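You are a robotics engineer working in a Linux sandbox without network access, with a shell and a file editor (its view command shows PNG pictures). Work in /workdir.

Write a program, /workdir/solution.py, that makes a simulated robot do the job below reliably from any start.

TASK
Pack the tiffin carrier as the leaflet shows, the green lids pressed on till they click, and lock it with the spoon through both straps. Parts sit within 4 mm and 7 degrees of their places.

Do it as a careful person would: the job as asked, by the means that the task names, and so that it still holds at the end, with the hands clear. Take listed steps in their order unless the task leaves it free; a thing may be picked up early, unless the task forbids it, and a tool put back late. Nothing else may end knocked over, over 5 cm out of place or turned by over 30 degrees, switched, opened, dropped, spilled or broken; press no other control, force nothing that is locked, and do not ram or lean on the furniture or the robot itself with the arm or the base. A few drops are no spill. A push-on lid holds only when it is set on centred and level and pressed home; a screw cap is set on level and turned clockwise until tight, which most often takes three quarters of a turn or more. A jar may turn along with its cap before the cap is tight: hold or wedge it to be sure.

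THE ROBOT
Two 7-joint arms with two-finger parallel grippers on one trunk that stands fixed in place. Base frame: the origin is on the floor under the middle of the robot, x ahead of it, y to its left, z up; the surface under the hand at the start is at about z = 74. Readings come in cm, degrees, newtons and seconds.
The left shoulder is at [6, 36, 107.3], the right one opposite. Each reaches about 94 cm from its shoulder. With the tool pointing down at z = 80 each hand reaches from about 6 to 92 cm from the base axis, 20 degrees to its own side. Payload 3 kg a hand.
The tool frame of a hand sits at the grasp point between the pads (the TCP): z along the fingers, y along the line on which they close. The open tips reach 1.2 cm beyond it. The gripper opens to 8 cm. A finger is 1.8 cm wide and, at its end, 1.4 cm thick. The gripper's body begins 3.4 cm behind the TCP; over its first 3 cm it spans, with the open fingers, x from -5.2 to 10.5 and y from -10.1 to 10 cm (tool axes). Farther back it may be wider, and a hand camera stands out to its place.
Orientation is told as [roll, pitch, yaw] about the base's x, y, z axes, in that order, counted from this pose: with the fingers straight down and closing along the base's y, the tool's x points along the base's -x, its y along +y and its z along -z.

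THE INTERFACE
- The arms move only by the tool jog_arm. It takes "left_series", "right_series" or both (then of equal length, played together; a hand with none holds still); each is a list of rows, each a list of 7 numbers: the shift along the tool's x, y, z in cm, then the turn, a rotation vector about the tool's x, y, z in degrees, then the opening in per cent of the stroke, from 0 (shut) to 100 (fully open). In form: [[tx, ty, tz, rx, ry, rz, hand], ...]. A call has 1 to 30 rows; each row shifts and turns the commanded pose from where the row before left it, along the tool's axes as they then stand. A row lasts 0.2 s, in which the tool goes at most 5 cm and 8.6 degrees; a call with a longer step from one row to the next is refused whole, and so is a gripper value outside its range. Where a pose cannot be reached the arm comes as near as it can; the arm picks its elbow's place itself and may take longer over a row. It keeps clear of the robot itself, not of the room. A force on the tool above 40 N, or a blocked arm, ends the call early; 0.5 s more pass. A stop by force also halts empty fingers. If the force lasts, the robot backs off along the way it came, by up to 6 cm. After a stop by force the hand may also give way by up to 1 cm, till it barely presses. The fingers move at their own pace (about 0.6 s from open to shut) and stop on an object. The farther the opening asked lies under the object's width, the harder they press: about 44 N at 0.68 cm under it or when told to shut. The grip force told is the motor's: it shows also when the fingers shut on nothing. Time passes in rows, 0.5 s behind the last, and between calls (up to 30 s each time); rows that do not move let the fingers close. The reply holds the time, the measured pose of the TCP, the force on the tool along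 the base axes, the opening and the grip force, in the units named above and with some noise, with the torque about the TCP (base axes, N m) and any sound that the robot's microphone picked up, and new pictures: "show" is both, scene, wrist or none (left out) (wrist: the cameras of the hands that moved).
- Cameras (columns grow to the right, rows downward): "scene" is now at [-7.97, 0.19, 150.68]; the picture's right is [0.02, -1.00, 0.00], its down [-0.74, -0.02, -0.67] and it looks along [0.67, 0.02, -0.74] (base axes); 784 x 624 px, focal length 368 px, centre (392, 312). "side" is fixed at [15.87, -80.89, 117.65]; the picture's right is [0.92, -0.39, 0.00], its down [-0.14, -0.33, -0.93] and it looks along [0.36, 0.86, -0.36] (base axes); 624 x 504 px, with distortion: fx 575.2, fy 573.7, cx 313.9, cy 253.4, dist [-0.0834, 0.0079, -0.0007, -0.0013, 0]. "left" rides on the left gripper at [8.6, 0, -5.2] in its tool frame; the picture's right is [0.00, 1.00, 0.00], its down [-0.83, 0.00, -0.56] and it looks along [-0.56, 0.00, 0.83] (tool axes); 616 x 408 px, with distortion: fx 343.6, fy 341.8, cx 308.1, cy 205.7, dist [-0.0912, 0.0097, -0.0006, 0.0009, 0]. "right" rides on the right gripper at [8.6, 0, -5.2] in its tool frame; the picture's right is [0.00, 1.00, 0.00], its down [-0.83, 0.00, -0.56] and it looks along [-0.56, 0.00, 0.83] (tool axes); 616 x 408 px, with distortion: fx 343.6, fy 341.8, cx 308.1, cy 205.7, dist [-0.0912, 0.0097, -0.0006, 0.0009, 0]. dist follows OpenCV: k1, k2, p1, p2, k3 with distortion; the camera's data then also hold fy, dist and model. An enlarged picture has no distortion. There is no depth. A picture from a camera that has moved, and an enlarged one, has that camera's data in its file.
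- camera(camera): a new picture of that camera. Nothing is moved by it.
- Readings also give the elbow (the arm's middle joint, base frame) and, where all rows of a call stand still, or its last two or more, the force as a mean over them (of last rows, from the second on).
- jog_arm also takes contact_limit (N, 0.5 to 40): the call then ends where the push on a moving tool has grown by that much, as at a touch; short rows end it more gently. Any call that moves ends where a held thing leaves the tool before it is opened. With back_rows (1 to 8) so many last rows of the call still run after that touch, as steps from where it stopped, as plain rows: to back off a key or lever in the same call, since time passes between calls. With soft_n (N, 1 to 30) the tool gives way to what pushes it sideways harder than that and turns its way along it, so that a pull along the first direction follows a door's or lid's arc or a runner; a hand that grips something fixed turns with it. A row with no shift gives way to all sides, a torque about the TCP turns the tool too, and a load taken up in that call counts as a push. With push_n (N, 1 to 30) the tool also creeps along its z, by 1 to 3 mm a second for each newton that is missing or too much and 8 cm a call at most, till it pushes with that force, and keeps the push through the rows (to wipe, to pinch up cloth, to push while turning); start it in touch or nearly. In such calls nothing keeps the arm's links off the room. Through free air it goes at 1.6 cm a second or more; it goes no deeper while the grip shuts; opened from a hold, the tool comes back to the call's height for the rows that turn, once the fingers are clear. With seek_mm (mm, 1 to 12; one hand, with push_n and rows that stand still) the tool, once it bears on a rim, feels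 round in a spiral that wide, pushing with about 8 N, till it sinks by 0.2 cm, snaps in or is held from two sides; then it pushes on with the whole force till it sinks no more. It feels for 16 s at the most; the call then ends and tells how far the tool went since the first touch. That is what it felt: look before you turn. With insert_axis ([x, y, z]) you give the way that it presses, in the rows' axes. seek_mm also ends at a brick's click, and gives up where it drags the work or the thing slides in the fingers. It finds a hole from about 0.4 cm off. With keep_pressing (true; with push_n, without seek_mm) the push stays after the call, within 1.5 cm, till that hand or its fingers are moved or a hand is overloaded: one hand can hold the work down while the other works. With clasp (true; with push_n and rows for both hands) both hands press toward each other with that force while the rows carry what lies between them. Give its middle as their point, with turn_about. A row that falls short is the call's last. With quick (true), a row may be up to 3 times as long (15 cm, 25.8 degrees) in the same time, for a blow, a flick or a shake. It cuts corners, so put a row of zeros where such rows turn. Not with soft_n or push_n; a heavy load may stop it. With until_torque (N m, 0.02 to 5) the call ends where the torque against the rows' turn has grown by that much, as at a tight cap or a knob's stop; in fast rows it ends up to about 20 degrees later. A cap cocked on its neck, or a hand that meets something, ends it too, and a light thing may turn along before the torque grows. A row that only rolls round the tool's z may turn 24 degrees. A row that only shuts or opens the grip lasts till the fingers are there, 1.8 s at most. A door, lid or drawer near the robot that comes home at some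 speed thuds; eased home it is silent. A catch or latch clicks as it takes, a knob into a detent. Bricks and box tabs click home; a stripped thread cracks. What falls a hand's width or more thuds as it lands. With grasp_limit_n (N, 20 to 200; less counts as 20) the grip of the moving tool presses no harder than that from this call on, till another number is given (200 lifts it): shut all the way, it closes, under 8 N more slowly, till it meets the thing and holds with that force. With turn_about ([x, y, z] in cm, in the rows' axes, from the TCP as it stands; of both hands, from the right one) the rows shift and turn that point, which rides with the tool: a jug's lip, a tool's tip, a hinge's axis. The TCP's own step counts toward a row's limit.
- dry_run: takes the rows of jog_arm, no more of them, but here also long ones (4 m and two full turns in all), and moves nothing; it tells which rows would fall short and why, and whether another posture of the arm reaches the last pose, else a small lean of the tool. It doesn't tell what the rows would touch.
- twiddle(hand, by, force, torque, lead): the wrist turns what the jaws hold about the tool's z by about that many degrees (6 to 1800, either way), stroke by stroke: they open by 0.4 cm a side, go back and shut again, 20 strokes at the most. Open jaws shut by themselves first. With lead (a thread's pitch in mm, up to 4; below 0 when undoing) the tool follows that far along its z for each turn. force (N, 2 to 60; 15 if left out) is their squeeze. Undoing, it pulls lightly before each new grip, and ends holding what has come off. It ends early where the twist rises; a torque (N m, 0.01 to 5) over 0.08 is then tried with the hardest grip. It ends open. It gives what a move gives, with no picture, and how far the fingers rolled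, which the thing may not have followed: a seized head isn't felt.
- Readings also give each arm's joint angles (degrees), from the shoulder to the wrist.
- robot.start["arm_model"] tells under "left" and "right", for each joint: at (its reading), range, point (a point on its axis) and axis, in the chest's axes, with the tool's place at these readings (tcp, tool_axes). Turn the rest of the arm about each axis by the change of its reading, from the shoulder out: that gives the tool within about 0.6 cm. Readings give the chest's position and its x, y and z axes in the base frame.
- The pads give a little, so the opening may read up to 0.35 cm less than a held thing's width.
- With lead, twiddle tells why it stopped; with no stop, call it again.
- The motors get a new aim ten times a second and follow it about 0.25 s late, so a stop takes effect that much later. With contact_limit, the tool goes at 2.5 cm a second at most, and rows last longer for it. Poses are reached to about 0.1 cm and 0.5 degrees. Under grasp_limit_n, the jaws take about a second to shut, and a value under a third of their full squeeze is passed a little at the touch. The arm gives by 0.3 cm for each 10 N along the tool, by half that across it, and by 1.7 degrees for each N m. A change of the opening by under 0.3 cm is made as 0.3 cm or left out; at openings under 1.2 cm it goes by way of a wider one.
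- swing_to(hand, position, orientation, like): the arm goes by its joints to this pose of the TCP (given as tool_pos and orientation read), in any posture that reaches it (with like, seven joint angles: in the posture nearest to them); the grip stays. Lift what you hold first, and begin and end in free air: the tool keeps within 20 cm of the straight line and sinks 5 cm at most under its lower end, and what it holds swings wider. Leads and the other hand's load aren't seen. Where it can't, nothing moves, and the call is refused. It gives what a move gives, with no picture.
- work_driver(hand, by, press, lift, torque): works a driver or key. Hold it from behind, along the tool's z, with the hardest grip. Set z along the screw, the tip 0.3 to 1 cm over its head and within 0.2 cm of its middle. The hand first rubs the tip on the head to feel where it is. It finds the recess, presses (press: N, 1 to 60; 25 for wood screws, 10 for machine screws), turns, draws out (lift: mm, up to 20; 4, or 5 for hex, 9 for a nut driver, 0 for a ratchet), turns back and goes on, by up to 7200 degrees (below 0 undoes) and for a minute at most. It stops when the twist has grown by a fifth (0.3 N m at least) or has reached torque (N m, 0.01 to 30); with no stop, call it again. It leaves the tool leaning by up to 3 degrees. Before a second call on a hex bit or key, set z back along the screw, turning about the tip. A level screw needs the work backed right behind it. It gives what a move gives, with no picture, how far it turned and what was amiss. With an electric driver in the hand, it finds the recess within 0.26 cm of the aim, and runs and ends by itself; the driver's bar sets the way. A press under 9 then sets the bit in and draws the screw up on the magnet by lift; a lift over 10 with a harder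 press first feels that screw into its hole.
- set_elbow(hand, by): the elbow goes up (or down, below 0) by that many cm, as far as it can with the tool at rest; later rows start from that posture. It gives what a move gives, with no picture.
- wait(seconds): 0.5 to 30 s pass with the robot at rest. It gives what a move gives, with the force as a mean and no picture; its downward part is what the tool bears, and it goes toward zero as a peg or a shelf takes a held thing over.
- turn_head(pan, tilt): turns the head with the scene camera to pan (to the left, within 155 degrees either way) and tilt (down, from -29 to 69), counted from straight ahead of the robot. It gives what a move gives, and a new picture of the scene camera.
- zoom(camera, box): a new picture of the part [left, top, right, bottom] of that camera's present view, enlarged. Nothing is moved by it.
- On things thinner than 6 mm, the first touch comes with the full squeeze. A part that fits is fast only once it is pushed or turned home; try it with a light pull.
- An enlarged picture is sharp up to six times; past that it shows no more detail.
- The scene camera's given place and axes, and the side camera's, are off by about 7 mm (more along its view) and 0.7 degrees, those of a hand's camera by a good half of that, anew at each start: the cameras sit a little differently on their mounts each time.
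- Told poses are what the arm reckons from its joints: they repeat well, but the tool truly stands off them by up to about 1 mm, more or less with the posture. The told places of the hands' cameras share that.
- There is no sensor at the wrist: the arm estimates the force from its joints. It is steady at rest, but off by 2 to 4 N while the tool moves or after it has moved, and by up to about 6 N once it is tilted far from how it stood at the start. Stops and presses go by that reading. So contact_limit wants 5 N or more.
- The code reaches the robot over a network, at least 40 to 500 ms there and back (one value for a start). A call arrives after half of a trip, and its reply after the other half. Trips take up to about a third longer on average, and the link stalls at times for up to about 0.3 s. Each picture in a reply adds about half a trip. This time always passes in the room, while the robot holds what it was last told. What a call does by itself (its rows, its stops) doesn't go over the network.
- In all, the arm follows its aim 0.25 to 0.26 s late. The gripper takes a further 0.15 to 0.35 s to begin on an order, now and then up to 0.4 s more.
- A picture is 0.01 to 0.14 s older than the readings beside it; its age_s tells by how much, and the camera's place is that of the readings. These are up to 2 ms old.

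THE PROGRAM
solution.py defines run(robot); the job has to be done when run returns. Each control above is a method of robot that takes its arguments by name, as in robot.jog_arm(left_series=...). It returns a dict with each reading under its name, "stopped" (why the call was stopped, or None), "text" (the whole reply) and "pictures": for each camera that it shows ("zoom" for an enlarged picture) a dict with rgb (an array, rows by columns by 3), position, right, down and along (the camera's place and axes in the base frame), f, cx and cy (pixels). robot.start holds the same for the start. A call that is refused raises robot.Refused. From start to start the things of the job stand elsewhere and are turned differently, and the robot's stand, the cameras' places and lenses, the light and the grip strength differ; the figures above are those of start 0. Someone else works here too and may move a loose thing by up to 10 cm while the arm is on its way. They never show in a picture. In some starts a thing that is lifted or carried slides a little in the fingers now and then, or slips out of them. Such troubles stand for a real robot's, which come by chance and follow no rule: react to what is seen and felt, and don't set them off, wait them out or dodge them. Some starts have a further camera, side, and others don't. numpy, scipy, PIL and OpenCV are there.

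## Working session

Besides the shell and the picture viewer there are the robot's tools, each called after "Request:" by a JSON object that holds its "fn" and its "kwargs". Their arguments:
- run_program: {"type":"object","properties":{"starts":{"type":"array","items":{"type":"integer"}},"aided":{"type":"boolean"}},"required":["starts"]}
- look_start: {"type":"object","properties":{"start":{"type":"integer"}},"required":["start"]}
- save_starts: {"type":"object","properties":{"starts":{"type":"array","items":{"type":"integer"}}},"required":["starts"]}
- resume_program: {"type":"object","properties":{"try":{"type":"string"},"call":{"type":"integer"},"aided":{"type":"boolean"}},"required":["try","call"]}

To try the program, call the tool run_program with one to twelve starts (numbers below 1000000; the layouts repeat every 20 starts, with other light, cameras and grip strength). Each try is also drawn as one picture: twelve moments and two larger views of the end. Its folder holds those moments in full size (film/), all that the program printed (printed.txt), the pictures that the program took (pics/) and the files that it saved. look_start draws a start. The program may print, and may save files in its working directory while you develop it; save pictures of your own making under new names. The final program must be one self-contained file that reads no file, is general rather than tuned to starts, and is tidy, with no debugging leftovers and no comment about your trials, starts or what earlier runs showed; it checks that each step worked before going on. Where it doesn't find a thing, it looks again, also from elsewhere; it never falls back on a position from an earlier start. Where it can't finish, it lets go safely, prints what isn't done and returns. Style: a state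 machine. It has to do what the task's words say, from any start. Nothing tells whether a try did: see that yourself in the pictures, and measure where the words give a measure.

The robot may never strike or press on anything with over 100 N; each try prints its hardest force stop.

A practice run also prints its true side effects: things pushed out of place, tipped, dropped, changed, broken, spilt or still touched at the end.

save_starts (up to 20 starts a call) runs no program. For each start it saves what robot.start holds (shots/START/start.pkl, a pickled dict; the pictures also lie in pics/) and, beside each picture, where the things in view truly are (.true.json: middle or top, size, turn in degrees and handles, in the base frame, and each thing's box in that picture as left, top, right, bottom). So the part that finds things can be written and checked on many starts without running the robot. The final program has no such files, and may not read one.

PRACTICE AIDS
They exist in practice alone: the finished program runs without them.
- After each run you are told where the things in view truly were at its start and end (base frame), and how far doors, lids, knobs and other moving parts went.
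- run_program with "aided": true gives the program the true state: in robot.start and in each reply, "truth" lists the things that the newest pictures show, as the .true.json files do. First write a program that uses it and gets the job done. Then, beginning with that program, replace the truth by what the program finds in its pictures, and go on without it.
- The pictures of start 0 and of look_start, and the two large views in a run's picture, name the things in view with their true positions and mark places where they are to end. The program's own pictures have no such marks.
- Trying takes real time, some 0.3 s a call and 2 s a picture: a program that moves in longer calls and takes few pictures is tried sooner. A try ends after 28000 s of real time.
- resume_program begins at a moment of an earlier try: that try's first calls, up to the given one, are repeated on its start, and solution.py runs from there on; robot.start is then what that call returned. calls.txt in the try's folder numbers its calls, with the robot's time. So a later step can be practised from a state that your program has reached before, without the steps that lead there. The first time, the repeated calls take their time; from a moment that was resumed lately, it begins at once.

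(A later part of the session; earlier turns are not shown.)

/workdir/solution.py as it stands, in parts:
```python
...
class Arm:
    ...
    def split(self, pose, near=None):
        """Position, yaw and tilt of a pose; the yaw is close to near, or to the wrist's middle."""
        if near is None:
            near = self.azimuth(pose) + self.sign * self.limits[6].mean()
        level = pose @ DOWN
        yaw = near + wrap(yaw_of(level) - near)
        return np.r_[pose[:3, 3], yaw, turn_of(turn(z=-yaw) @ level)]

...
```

Request:
{"fn": "run_program", "kwargs": {"starts": [203,204,205,206,207,208,209,210,211,212]}}

```text
start 203: the program ran to its end; ended at 1185 s after 594 calls; force stops 0; side effects: none; picture: runs/059_start203/film.png
truly, at the start (base frame, cm): tiffin carrier frame middle [50.1, -17.9, 83.3], turned 94.0 degrees; rice tin middle [36.5, 2.4, 77.0], turned -93.0 degrees; small inner plate middle [54.0, -54.5, 75.2], turned -90.0 degrees; empty tiffin tin middle [37.3, 18.8, 77.0], turned -93.0 degrees; empty tiffin tin middle [52.1, 1.6, 77.0], turned -93.0 degrees; tiffin lid middle [52.8, 18.0, 75.6], turned -93.0 degrees; tiffin handle middle [57.3, -39.7, 77.3], turned -103.0 degrees; long locking spoon middle [33.3, -45.8, 75.7], turned -90.0 degrees; chutney pot middle [40.3, -34.7, 75.7], turned -90.0 degrees; small white idli middle [44.0, -50.6, 75.5], turned -179.0 degrees; chutney pot middle [40.3, -42.2, 75.7], turned -90.0 degrees; small white idli middle [41.8, -57.2, 75.5], turned -90.0 degrees; green pot lid middle [48.1, -34.7, 74.9], turned -90.0 degrees; green pot lid middle [48.7, -43.2, 74.9], turned -70.0 degrees; lunch tray middle [44.8, -45.7, 74.9], turned -90.0 degrees; tin tray middle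 [44.7, 10.2, 74.7], turned -93.0 degrees
truly, at the end (base frame, cm): tiffin carrier frame middle [50.1, -17.9, 83.3], turned 90.0 degrees; rice tin middle [50.0, -17.9, 77.0], turned -91.0 degrees; small inner plate middle [49.9, -18.1, 78.0], turned 121.0 degrees; empty tiffin tin middle [50.0, -17.9, 86.2], turned -90.0 degrees; empty tiffin tin middle [50.0, -17.8, 81.6], turned -91.0 degrees; tiffin lid middle [50.0, -17.8, 89.4], turned -168.0 degrees; tiffin handle middle [50.1, -17.9, 93.7], turned -90.0 degrees; long locking spoon middle [50.0, -20.0, 91.1], turned -90.0 degrees; chutney pot middle [49.9, -20.3, 80.9], turned -106.0 degrees; small white idli middle [50.1, -15.3, 85.3], turned 46.0 degrees; chutney pot middle [50.2, -15.3, 80.9], turned -120.0 degrees; small white idli middle [50.1, -20.6, 85.3], turned 90.0 degrees; green pot lid middle [50.2, -15.3, 82.3], turned -121.0 degrees; green pot lid middle [49.9, -20.3, 82.3], turned 141.0 degrees; yellow t-shirt middle [50.4, 56.7, 76.8], its own corners (two of the hem, then the upper outer ends) [[48.1, 51.6, 74.1], [42.6, 61.8, 74.2], [42.2, 61.1, 74.2], [55.1, 54.3, 74.1]], the middle of its top edge [56.2, 61.5, 74.5], 19% lying open; lunch tray middle [44.8, -45.7, 74.9], turned -90.0 degrees
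The carrier is packed and locked.

start 204: the program ran to its end; ended at 1158 s after 608 calls; force stops 0; side effects: none; picture: runs/059_start204/film.png
truly, at the start (base frame, cm): tiffin carrier frame middle [67.5, 0.6, 83.3], turned -91.0 degrees; rice tin middle [51.3, 20.1, 77.0], turned -93.0 degrees; small inner plate middle [69.1, -34.7, 75.2], turned -92.0 degrees; empty tiffin tin middle [52.0, 36.4, 77.0], turned -93.0 degrees; empty tiffin tin middle [67.0, 18.3, 77.0], turned -21.0 degrees; tiffin lid middle [69.8, 36.8, 75.6], turned -168.0 degrees; tiffin handle middle [72.2, -20.1, 77.3], turned 71.0 degrees; long locking spoon middle [48.7, -25.3, 75.7], turned -92.0 degrees; chutney pot middle [56.1, -14.4, 75.7], turned -92.0 degrees; small white idli middle [59.0, -29.2, 75.5], turned -83.0 degrees; chutney pot middle [55.9, -21.9, 75.7], turned -92.0 degrees; small white idli middle [56.8, -36.9, 75.5], turned -92.0 degrees; green pot lid middle [63.9, -14.7, 74.9], turned -92.0 degrees; green pot lid middle [63.7, -22.2, 74.9], turned -92.0 degrees; lunch tray middle [60.2, -25.6, 74.9], turned -92.0 degrees; tin tray middle [59.4, 27.9, 74.7], turned -93.0 degrees
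truly, at the end (base frame, cm): tiffin carrier frame middle [67.4, 0.6, 83.3], turned -92.0 degrees; rice tin middle [67.4, 0.6, 77.0], turned -92.0 degrees; small inner plate middle [67.3, 0.5, 78.0], turned 113.0 degrees; empty tiffin tin middle [67.3, 0.6, 81.6], turned 88.0 degrees; empty tiffin tin middle [67.3, 0.6, 86.2], turned 88.0 degrees; tiffin lid middle [67.4, 0.6, 89.4], turned 112.0 degrees; tiffin handle middle [67.4, 0.6, 93.7], turned 88.0 degrees; long locking spoon middle [67.4, -1.6, 91.1], turned -92.0 degrees; chutney pot middle [67.3, -1.9, 80.9], turned -64.0 degrees; small white idli middle [67.3, 3.1, 85.3], turned 140.0 degrees; chutney pot middle [67.3, 3.3, 80.9], turned -134.0 degrees; small white idli middle [67.3, -2.0, 85.3], turned -93.0 degrees; green pot lid middle [67.4, -1.9, 82.3], turned 55.0 degrees; green pot lid middle [67.3, 3.3, 82.2], turned 40.0 degrees
The tiffin lid slipped out of the hand.
The carrier is packed and locked.

start 205: the program ran to its end; ended at 1134 s after 571 calls; force stops 0; side effects: none; picture: runs/059_start205/film.png
truly, at the start (base frame, cm): tiffin carrier frame middle [46.8, -14.8, 83.3], turned 135.0 degrees; rice tin middle [42.0, 4.1, 77.0], turned -90.0 degrees; small inner plate middle [59.0, -49.5, 75.2], turned -90.0 degrees; empty tiffin tin middle [42.0, 20.5, 77.0], turned -90.0 degrees; empty tiffin tin middle [57.6, 4.1, 77.0], turned -90.0 degrees; tiffin lid middle [59.4, 22.7, 75.6], turned 2.0 degrees; tiffin handle middle [60.8, -33.9, 77.3], turned -90.0 degrees; long locking spoon middle [38.3, -40.8, 75.7], turned -90.0 degrees; chutney pot middle [45.3, -29.7, 75.7], turned -90.0 degrees; small white idli middle [46.8, -44.7, 75.5], turned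 -90.0 degrees; chutney pot middle [45.3, -37.2, 75.7], turned -90.0 degrees; small white idli middle [46.8, -52.2, 75.5], turned -90.0 degrees; green pot lid middle [53.1, -29.7, 74.9], turned -90.0 degrees; green pot lid middle [54.8, -39.0, 74.9], turned 171.0 degrees; lunch tray middle [49.8, -40.7, 74.9], turned -90.0 degrees; tin tray middle [49.8, 12.3, 74.7], turned -90.0 degrees
truly, at the end (base frame, cm): tiffin carrier frame middle [46.8, -14.8, 83.3], turned 135.0 degrees; rice tin middle [46.9, -14.9, 77.0], turned 135.0 degrees; small inner plate middle [47.0, -14.9, 78.0], turned 0.0 degrees; empty tiffin tin middle [46.7, -14.9, 86.2], turned -45.0 degrees; empty tiffin tin middle [46.8, -14.9, 81.6], turned 135.0 degrees; tiffin lid middle [46.7, -14.9, 89.4], turned 30.0 degrees; tiffin handle middle [46.9, -14.8, 93.7], turned -46.0 degrees; long locking spoon middle [48.3, -16.2, 91.1], turned -45.0 degrees; chutney pot middle [48.6, -16.7, 80.9], turned -61.0 degrees; small white idli middle [48.5, -16.7, 85.3], turned -16.0 degrees; chutney pot middle [45.1, -13.1, 80.9], turned -108.0 degrees; small white idli middle [45.1, -13.2, 85.3], turned 134.0 degrees; green pot lid middle [48.6, -16.7, 82.3], turned -62.0 degrees; green pot lid middle [45.1, -13.1, 82.3], turned -53.0 degrees; yellow t-shirt middle [55.4, 61.7, 76.8], its own corners (two of the hem, then the upper outer ends) [[53.1, 56.6, 74.1], [47.6, 66.8, 74.2], [47.2, 66.1, 74.2], [60.1, 59.3, 74.1]], the middle of its top edge [61.2, 66.5, 74.5], 19% lying open; lunch tray middle [49.8, -40.7, 74.9], turned -90.0 degrees
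The carrier is packed and locked.

start 206: the program ran to its end; ended at 1326 s after 673 calls; force stops 0; side effects: none; picture: runs/059_start206/film.png
truly, at the start (base frame, cm): tiffin carrier frame middle [53.8, -10.6, 83.3], turned 19.0 degrees; rice tin middle [37.4, 10.2, 77.0], turned -93.0 degrees; small inner plate middle [54.0, -44.5, 75.2], turned -90.0 degrees; empty tiffin tin middle [38.3, 26.5, 77.0], turned -93.0 degrees; empty tiffin tin middle [53.0, 9.3, 77.0], turned -93.0 degrees; tiffin lid middle [53.8, 25.7, 75.6], turned -93.0 degrees; tiffin handle middle [55.8, -28.9, 77.3], turned -90.0 degrees; long locking spoon middle [33.3, -35.8, 75.7], turned -90.0 degrees; chutney pot middle [40.3, -24.7, 75.7], turned -90.0 degrees; small white idli middle [41.8, -39.7, 75.5], turned -90.0 degrees; chutney pot middle [40.3, -32.2, 75.7], turned -90.0 degrees; small white idli middle [41.8, -47.2, 75.5], turned -90.0 degrees; green pot lid middle [48.1, -24.7, 74.9], turned -90.0 degrees; green pot lid middle [48.1, -32.2, 74.9], turned -90.0 degrees; tiffin leaflet middle [76.9, -3.0, 87.3], turned -95.0 degrees; lunch tray middle [44.8, -35.7, 74.9], turned -90.0 degrees
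truly, at the end (base frame, cm): tiffin carrier frame middle [53.9, -10.6, 83.3], turned 20.0 degrees; rice tin middle [54.0, -10.6, 77.0], turned 20.0 degrees; small inner plate middle [54.1, -10.6, 78.0], turned -130.0 degrees; empty tiffin tin middle [54.0, -10.6, 86.2], turned -160.0 degrees; empty tiffin tin middle [54.0, -10.6, 81.6], turned -160.0 degrees; tiffin lid middle [53.9, -10.6, 89.4], turned -121.0 degrees; tiffin handle middle [54.0, -10.6, 93.7], turned -160.0 degrees; long locking spoon middle [51.9, -11.3, 91.1], turned -160.0 degrees; chutney pot middle [51.6, -11.4, 80.9], turned -170.0 degrees; small white idli middle [51.5, -11.5, 85.3], turned -115.0 degrees; chutney pot middle [56.3, -9.8, 80.9], turned 140.0 degrees; small white idli middle [56.3, -9.8, 85.3], turned -161.0 degrees; green pot lid middle [51.6, -11.4, 82.2], turned -21.0 degrees; green pot lid middle [56.3, -9.8, 82.3], turned -130.0 degrees; yellow t-shirt middle [50.4, 66.7, 76.8], its own corners (two of the hem, then the upper outer ends) [[48.1, 61.6, 74.1], [42.6, 71.8, 74.2], [42.2, 71.1, 74.2], [55.1, 64.3, 74.1]], the middle of its top edge [56.2, 71.5, 74.5], 19% lying open; lunch tray middle [44.8, -35.7, 74.9], turned -90.0 degrees
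The carrier is packed and locked.

start 207: the program ran to its end; ended at 1141 s after 564 calls; force stops 0; side effects: none; picture: runs/059_start207/film.png
truly, at the start (base frame, cm): tiffin carrier frame middle [64.3, -4.4, 83.3], turned -7.0 degrees; rice tin middle [51.5, 17.2, 77.0], turned -94.0 degrees; small inner plate middle [67.5, -39.0, 75.2], turned -94.0 degrees; empty tiffin tin middle [52.5, 33.6, 77.0], turned -94.0 degrees; empty tiffin tin middle [66.6, 14.1, 77.0], turned -67.0 degrees; tiffin lid middle [68.1, 32.6, 75.6], turned -94.0 degrees; tiffin handle middle [70.5, -23.5, 77.3], turned -94.0 degrees; long locking spoon middle [47.5, -28.8, 75.7], turned -94.0 degrees; chutney pot middle [55.3, -18.2, 75.7], turned -94.0 degrees; small white idli middle [81.5, -38.2, 75.1], turned 1.0 degrees; chutney pot middle [55.9, -30.5, 75.7], turned 25.0 degrees; small white idli middle [55.1, -40.7, 75.5], turned -94.0 degrees; green pot lid middle [63.1, -18.8, 74.9], turned -94.0 degrees; green pot lid middle [62.5, -26.3, 74.9], turned -94.0 degrees; lunch tray middle [59.0, -29.5, 74.9], turned -94.0 degrees; tin tray middle [59.8, 24.9, 74.7], turned -94.0 degrees
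truly, at the end (base frame, cm): tiffin carrier frame middle [64.3, -4.3, 83.3], turned -7.0 degrees; rice tin middle [64.2, -4.3, 77.0], turned 173.0 degrees; small inner plate middle [64.2, -4.4, 78.0], turned -160.0 degrees; empty tiffin tin middle [64.2, -4.3, 81.6], turned 173.0 degrees; empty tiffin tin middle [64.3, -4.4, 86.2], turned 173.0 degrees; tiffin lid middle [64.3, -4.3, 89.4], turned -71.0 degrees; tiffin handle middle [64.3, -4.3, 93.7], turned 173.0 degrees; long locking spoon middle [62.2, -4.1, 91.1], turned 173.0 degrees; chutney pot middle [61.7, -3.9, 80.9], turned 151.0 degrees; small white idli middle [61.6, -4.0, 85.3], turned 174.0 degrees; chutney pot middle [66.7, -4.7, 80.9], turned 139.0 degrees; small white idli middle [66.8, -4.7, 85.3], turned -11.0 degrees; green pot lid middle [61.7, -3.9, 82.3], turned 152.0 degrees; green pot lid middle [66.7, -4.7, 82.2], turned -102.0 degrees
The carrier is packed and locked.

start 208: the program ran to its end; ended at 1038 s after 596 calls; force stops 0; side effects: none; picture: runs/059_start208/film.png
truly, at the start (base frame, cm): tiffin carrier frame middle [62.3, -6.0, 83.3], turned 21.0 degrees; rice tin middle [52.2, 14.0, 77.0], turned -92.0 degrees; small inner plate middle [69.0, -44.5, 75.2], turned -90.0 degrees; empty tiffin tin middle [52.9, 30.4, 77.0], turned -92.0 degrees; empty tiffin tin middle [67.7, 13.3, 77.0], turned -92.0 degrees; tiffin lid middle [68.9, 28.1, 75.6], turned 6.0 degrees; tiffin handle middle [70.8, -28.9, 77.3], turned -90.0 degrees; long locking spoon middle [48.3, -35.8, 75.7], turned -90.0 degrees; chutney pot middle [55.3, -24.7, 75.7], turned -90.0 degrees; small white idli middle [56.8, -39.7, 75.5], turned -90.0 degrees; chutney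 pot middle [80.7, -40.8, 75.3], turned 10.0 degrees; small white idli middle [56.8, -47.2, 75.5], turned -90.0 degrees; green pot lid middle [63.1, -24.7, 74.9], turned -90.0 degrees; green pot lid middle [63.1, -32.2, 74.9], turned -90.0 degrees; lunch tray middle [59.8, -35.7, 74.9], turned -90.0 degrees; tin tray middle [60.3, 21.8, 74.7], turned -92.0 degrees
truly, at the end (base frame, cm): tiffin carrier frame middle [62.3, -6.0, 83.3], turned 20.0 degrees; rice tin middle [62.4, -5.9, 77.0], turned -160.0 degrees; small inner plate middle [62.4, -5.9, 78.0], turned -130.0 degrees; empty tiffin tin middle [62.2, -6.0, 86.2], turned 20.0 degrees; empty tiffin tin middle [62.3, -6.0, 81.6], turned -160.0 degrees; tiffin lid middle [62.3, -5.9, 89.4], turned 42.0 degrees; tiffin handle middle [62.3, -6.0, 93.7], turned -160.0 degrees; long locking spoon middle [60.3, -6.6, 91.1], turned -160.0 degrees; chutney pot middle [64.6, -5.2, 80.9], turned 5.0 degrees; small white idli middle [64.6, -5.2, 85.3], turned 50.0 degrees; chutney pot middle [59.9, -6.8, 80.9], turned -150.0 degrees; small white idli middle [59.8, -6.9, 85.3], turned -160.0 degrees; green pot lid middle [59.9, -6.8, 82.3], turned -175.0 degrees; green pot lid middle [64.6, -5.2, 82.2], turned -40.0 degrees
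The carrier is packed and locked.

start 209: the program ran to its end; ended at 1140 s after 654 calls; force stops 1, the hardest at 41 N; side effects: none; picture: runs/059_start209/film.png
truly, at the start (base frame, cm): tiffin carrier frame middle [63.1, -1.7, 83.3], turned 2.0 degrees; rice tin middle [46.4, 16.6, 77.0], turned -85.0 degrees; small inner plate middle [64.0, -39.5, 75.2], turned -90.0 degrees; empty tiffin tin middle [44.9, 33.0, 77.0], turned -85.0 degrees; empty tiffin tin middle [61.9, 18.0, 77.0], turned -85.0 degrees; tiffin lid middle [62.8, 33.6, 75.6], turned 22.0 degrees; tiffin handle middle [65.8, -23.9, 77.3], turned -90.0 degrees; long locking spoon middle [43.3, -30.8, 75.7], turned -90.0 degrees; chutney pot middle [50.3, -19.7, 75.7], turned -90.0 degrees; small white idli middle [76.0, -33.1, 75.1], turned -121.0 degrees; chutney pot middle [50.3, -27.2, 75.7], turned -90.0 degrees; small white idli middle [51.8, -42.2, 75.5], turned -90.0 degrees; green pot lid middle [58.1, -19.7, 74.9], turned -90.0 degrees; green pot lid middle [58.1, -27.2, 74.9], turned -90.0 degrees; lunch tray middle [54.8, -30.7, 74.9], turned -90.0 degrees; tin tray middle [53.4, 25.5, 74.7], turned -85.0 degrees
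truly, at the end (base frame, cm): tiffin carrier frame middle [63.1, -1.7, 83.3], turned 2.0 degrees; rice tin middle [63.1, -1.6, 77.0], turned 2.0 degrees; small inner plate middle [63.1, -1.6, 78.0], turned 123.0 degrees; empty tiffin tin middle [63.2, -1.7, 86.2], turned -178.0 degrees; empty tiffin tin middle [63.2, -1.6, 81.6], turned -178.0 degrees; tiffin lid middle [63.1, -1.6, 89.4], turned 24.0 degrees; tiffin handle middle [63.1, -1.7, 93.7], turned -178.0 degrees; long locking spoon middle [61.0, -1.8, 91.1], turned -178.0 degrees; chutney pot middle [65.6, -1.6, 80.9], turned -13.0 degrees; small white idli middle [65.7, -1.6, 85.3], turned -119.0 degrees; chutney pot middle [60.7, -1.6, 80.9], turned -58.0 degrees; small white idli middle [60.6, -1.8, 85.3], turned -178.0 degrees; green pot lid middle [65.6, -1.6, 82.2], turned 2.0 degrees; green pot lid middle [60.7, -1.6, 82.2], turned -148.0 degrees; yellow t-shirt middle [60.4, 71.7, 76.8], its own corners (two of the hem, then the upper outer ends) [[58.1, 66.6, 74.1], [52.6, 76.8, 74.2], [52.2, 76.1, 74.2], [65.1, 69.3, 74.1]], the middle of its top edge [66.2, 76.5, 74.5], 19% lying open
The carrier is packed and locked.

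start 210: the program ran to its end; ended at 1085 s after 601 calls; force stops 0; side effects: none; picture: runs/059_start210/film.png
truly, at the start (base frame, cm): tiffin carrier frame middle [50.5, -4.5, 83.3], turned -108.0 degrees; rice tin middle [37.0, 14.1, 77.0], turned -90.0 degrees; small inner plate middle [54.0, -39.5, 75.2], turned -90.0 degrees; empty tiffin tin middle [37.0, 30.5, 77.0], turned -90.0 degrees; empty tiffin tin middle [51.8, 17.2, 77.0], turned -94.0 degrees; tiffin lid middle [53.3, 32.9, 75.6], turned 110.0 degrees; tiffin handle middle [55.8, -23.9, 77.3], turned -90.0 degrees; long locking spoon middle [33.3, -30.8, 75.7], turned -90.0 degrees; chutney pot middle [40.3, -19.7, 75.7], turned -90.0 degrees; small white idli middle [41.8, -34.7, 75.5], turned -90.0 degrees; chutney pot middle [40.5, -25.6, 75.7], turned -171.0 degrees; small white idli middle [41.8, -42.2, 75.5], turned -90.0 degrees; green pot lid middle [48.1, -19.7, 74.9], turned -90.0 degrees; green pot lid middle [48.1, -27.2, 74.9], turned -90.0 degrees; tiffin leaflet middle [76.5, -5.0, 87.3], turned -95.0 degrees; tin tray middle [44.8, 22.3, 74.7], turned -90.0 degrees
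truly, at the end (base frame, cm): tiffin carrier frame middle [50.5, -4.4, 83.3], turned -109.0 degrees; rice tin middle [50.5, -4.3, 77.0], turned -109.0 degrees; small inner plate middle [50.5, -4.3, 78.0], turned -79.0 degrees; empty tiffin tin middle [50.5, -4.3, 86.2], turned -109.0 degrees; empty tiffin tin middle [50.5, -4.2, 81.6], turned -109.0 degrees; tiffin lid middle [50.5, -4.4, 89.4], turned -129.0 degrees; tiffin handle middle [50.6, -4.4, 93.7], turned -109.0 degrees; long locking spoon middle [49.9, -6.4, 91.1], turned -109.0 degrees; chutney pot middle [51.4, -1.8, 80.9], turned -124.0 degrees; small white idli middle [51.4, -1.9, 85.3], turned 41.0 degrees; chutney pot middle [49.7, -6.5, 80.9], turned -69.0 degrees; small white idli middle [49.7, -6.6, 85.3], turned 70.0 degrees; green pot lid middle [51.4, -1.8, 82.3], turned -159.0 degrees; green pot lid middle [49.8, -6.5, 82.3], turned 102.0 degrees; yellow t-shirt middle [50.4, 71.7, 76.8], its own corners (two of the hem, then the upper outer ends) [[48.1, 66.6, 74.1], [42.6, 76.8, 74.2], [42.2, 76.1, 74.2], [55.1, 69.3, 74.1]], the middle of its top edge [56.2, 76.5, 74.5], 19% lying open
The carrier is packed and locked.

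start 211: the program ran to its end; ended at 1228 s after 621 calls; force stops 0; side effects: none; picture: runs/059_start211/film.png
truly, at the start (base frame, cm): tiffin carrier frame middle [62.7, -3.0, 83.3], turned -162.0 degrees; rice tin middle [47.0, 14.1, 77.0], turned -90.0 degrees; small inner plate middle [65.4, -39.3, 75.2], turned -150.0 degrees; empty tiffin tin middle [47.0, 30.5, 77.0], turned -90.0 degrees; empty tiffin tin middle [62.6, 14.1, 77.0], turned -90.0 degrees; tiffin lid middle [60.4, 32.9, 75.6], turned -2.0 degrees; tiffin handle middle [65.8, -23.9, 77.3], turned -90.0 degrees; long locking spoon middle [43.3, -30.8, 75.7], turned -90.0 degrees; chutney pot middle [50.3, -19.7, 75.7], turned -90.0 degrees; small white idli middle [50.3, -35.1, 75.5], turned 11.0 degrees; chutney pot middle [50.3, -27.2, 75.7], turned -90.0 degrees; small white idli middle [51.8, -42.2, 75.5], turned -90.0 degrees; green pot lid middle [58.1, -19.7, 74.9], turned -90.0 degrees; green pot lid middle [58.1, -27.2, 74.9], turned -90.0 degrees; tin tray middle [54.8, 22.3, 74.7], turned -90.0 degrees; lunch tray middle [54.8, -30.7, 74.9], turned -90.0 degrees
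truly, at the end (base frame, cm): tiffin carrier frame middle [63.5, -2.8, 83.3], turned -163.0 degrees; rice tin middle [63.6, -2.7, 77.0], turned 18.0 degrees; small inner plate middle [63.5, -2.7, 78.0], turned -73.0 degrees; empty tiffin tin middle [63.5, -2.8, 86.2], turned 17.0 degrees; empty tiffin tin middle [63.5, -2.8, 81.6], turned 17.0 degrees; tiffin lid middle [63.5, -2.8, 89.4], turned 93.0 degrees; tiffin handle middle [63.4, -2.8, 93.7], turned -163.0 degrees; long locking spoon middle [61.5, -3.5, 91.1], turned -162.0 degrees; chutney pot middle [65.9, -2.2, 80.9], turned 3.0 degrees; small white idli middle [61.1, -3.5, 85.3], turned 13.0 degrees; chutney pot middle [61.0, -3.6, 80.9], turned -41.0 degrees; small white idli middle [66.0, -2.0, 85.3], turned 16.0 degrees; green pot lid middle [65.9, -2.2, 82.2], turned 3.0 degrees; green pot lid middle [61.0, -3.6, 82.2], turned 120.0 degrees; yellow t-shirt middle [60.4, 71.7, 76.8], its own corners (two of the hem, then the upper outer ends) [[58.1, 66.6, 74.1], [52.6, 76.8, 74.2], [52.2, 76.1, 74.2], [65.1, 69.3, 74.1]], the middle of its top edge [66.2, 76.5, 74.5], 19% lying open
The empty tin slipped out of the hand.
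The spoon did not go home.
The carrier is packed and locked.

start 212: the program ran to its end; ended at 1154 s after 613 calls; force stops 0; side effects: none; picture: runs/059_start212/film.png
truly, at the start (base frame, cm): tiffin carrier frame middle [54.8, -10.1, 83.3], turned 99.0 degrees; rice tin middle [44.3, 9.4, 77.0], turned -95.0 degrees; small inner plate middle [64.0, -44.5, 75.2], turned -90.0 degrees; empty tiffin tin middle [45.8, 25.8, 77.0], turned -95.0 degrees; empty tiffin tin middle [59.9, 8.1, 77.0], turned -95.0 degrees; tiffin lid middle [63.6, 26.3, 75.6], turned 141.0 degrees; tiffin handle middle [65.8, -28.9, 77.3], turned -90.0 degrees; long locking spoon middle [43.3, -35.8, 75.7], turned -90.0 degrees; chutney pot middle [50.3, -24.7, 75.7], turned -90.0 degrees; small white idli middle [51.8, -39.7, 75.5], turned -90.0 degrees; chutney pot middle [50.3, -32.2, 75.7], turned -90.0 degrees; small white idli middle [51.8, -47.2, 75.5], turned -90.0 degrees; green pot lid middle [58.1, -24.7, 74.9], turned -90.0 degrees; green pot lid middle [58.1, -32.2, 74.9], turned -90.0 degrees; tin tray middle [52.8, 16.9, 74.7], turned -95.0 degrees; tiffin leaflet middle [85.9, -5.2, 87.3], turned -94.0 degrees
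truly, at the end (base frame, cm): tiffin carrier frame middle [54.8, -10.1, 83.3], turned 99.0 degrees; rice tin middle [54.9, -10.1, 77.0], turned -81.0 degrees; small inner plate middle [55.0, -10.0, 78.0], turned -51.0 degrees; empty tiffin tin middle [54.8, -10.0, 86.2], turned -80.0 degrees; empty tiffin tin middle [54.9, -10.1, 81.6], turned -81.0 degrees; tiffin lid middle [54.8, -10.1, 89.4], turned 41.0 degrees; tiffin handle middle [54.8, -10.1, 93.7], turned -81.0 degrees; long locking spoon middle [55.1, -12.1, 91.1], turned -81.0 degrees; chutney pot middle [55.2, -12.6, 80.9], turned 83.0 degrees; small white idli middle [54.4, -7.6, 85.3], turned 129.0 degrees; chutney pot middle [54.5, -7.6, 80.9], turned -110.0 degrees; small white idli middle [55.3, -12.6, 85.3], turned -81.0 degrees; green pot lid middle [54.5, -7.6, 82.3], turned -132.0 degrees; green pot lid middle [55.2, -12.6, 82.3], turned 131.0 degrees; yellow t-shirt middle [60.4, 66.7, 76.8], its own corners (two of the hem, then the upper outer ends) [[58.1, 61.6, 74.1], [52.6, 71.8, 74.2], [52.2, 71.1, 74.2], [65.1, 64.3, 74.1]], the middle of its top edge [66.2, 71.5, 74.5], 19% lying open
The chutney pot slipped out of the hand.
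The chutney pot slipped out of the hand.
The carrier is packed and locked.
```

```bash
cd /workdir && cmp solution.py runs/059_start212/solution.py && echo same && for k in "slipped" "spoon did not" "handle did not" "held up" "Not done"; do echo "$k: $(cat runs/05[679]_*/printed.txt | grep -c "$k") in $(grep -l "$k" runs/05[679]_*/printed.txt | wc -l) tries"; done; ls -d runs/05[679]_* | wc -l; python3 - <<'E'
import glob,cv2,numpy as np,os
tiles=[]
for d in sorted(glob.glob('runs/057_start*'))+sorted(glob.glob('runs/059_start*')):
    ps=sorted(glob.glob(d+'/pics/*.png'),key=lambda p:int(os.path.basename(p).split('_')[0]))
    im=cv2.imread(ps[-1]); im=cv2.resize(im,(380,252)); cv2.putText(im,d[-3:],(5,20),0,0.7,(0,255,255),2); tiles.append(im)
while len(tiles)%4: tiles.append(tiles[0]*0)
cv2.imwrite('/tmp/ends.png',np.vstack([np.hstack(tiles[i:i+4]) for i in range(0,len(tiles),4)]))
E
```

```text
same
slipped: 10 in 8 tries
spoon did not: 5 in 3 tries
handle did not: 4 in 2 tries
held up: 0 in 0 tries
Not done: 0 in 0 tries
34
```

View /tmp/ends.png

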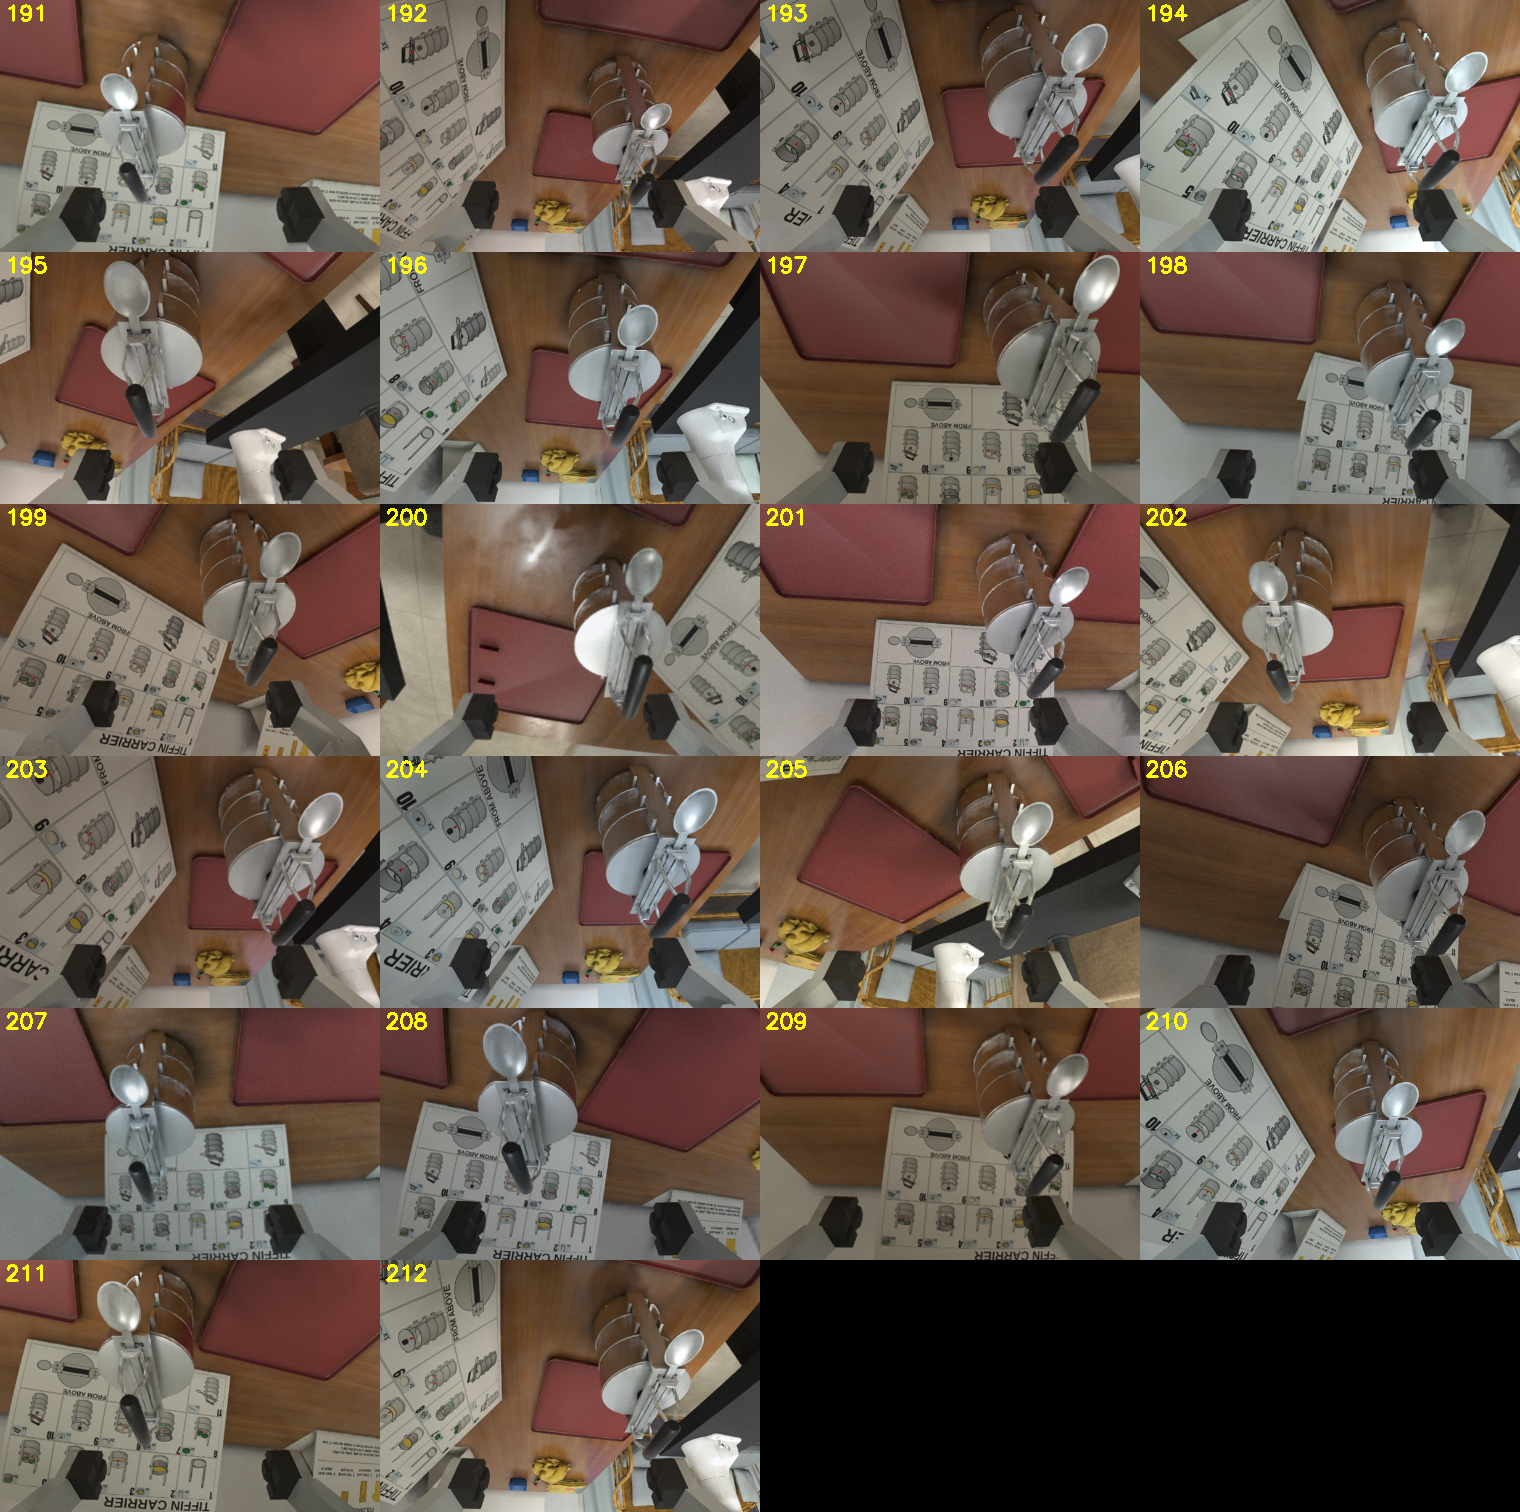

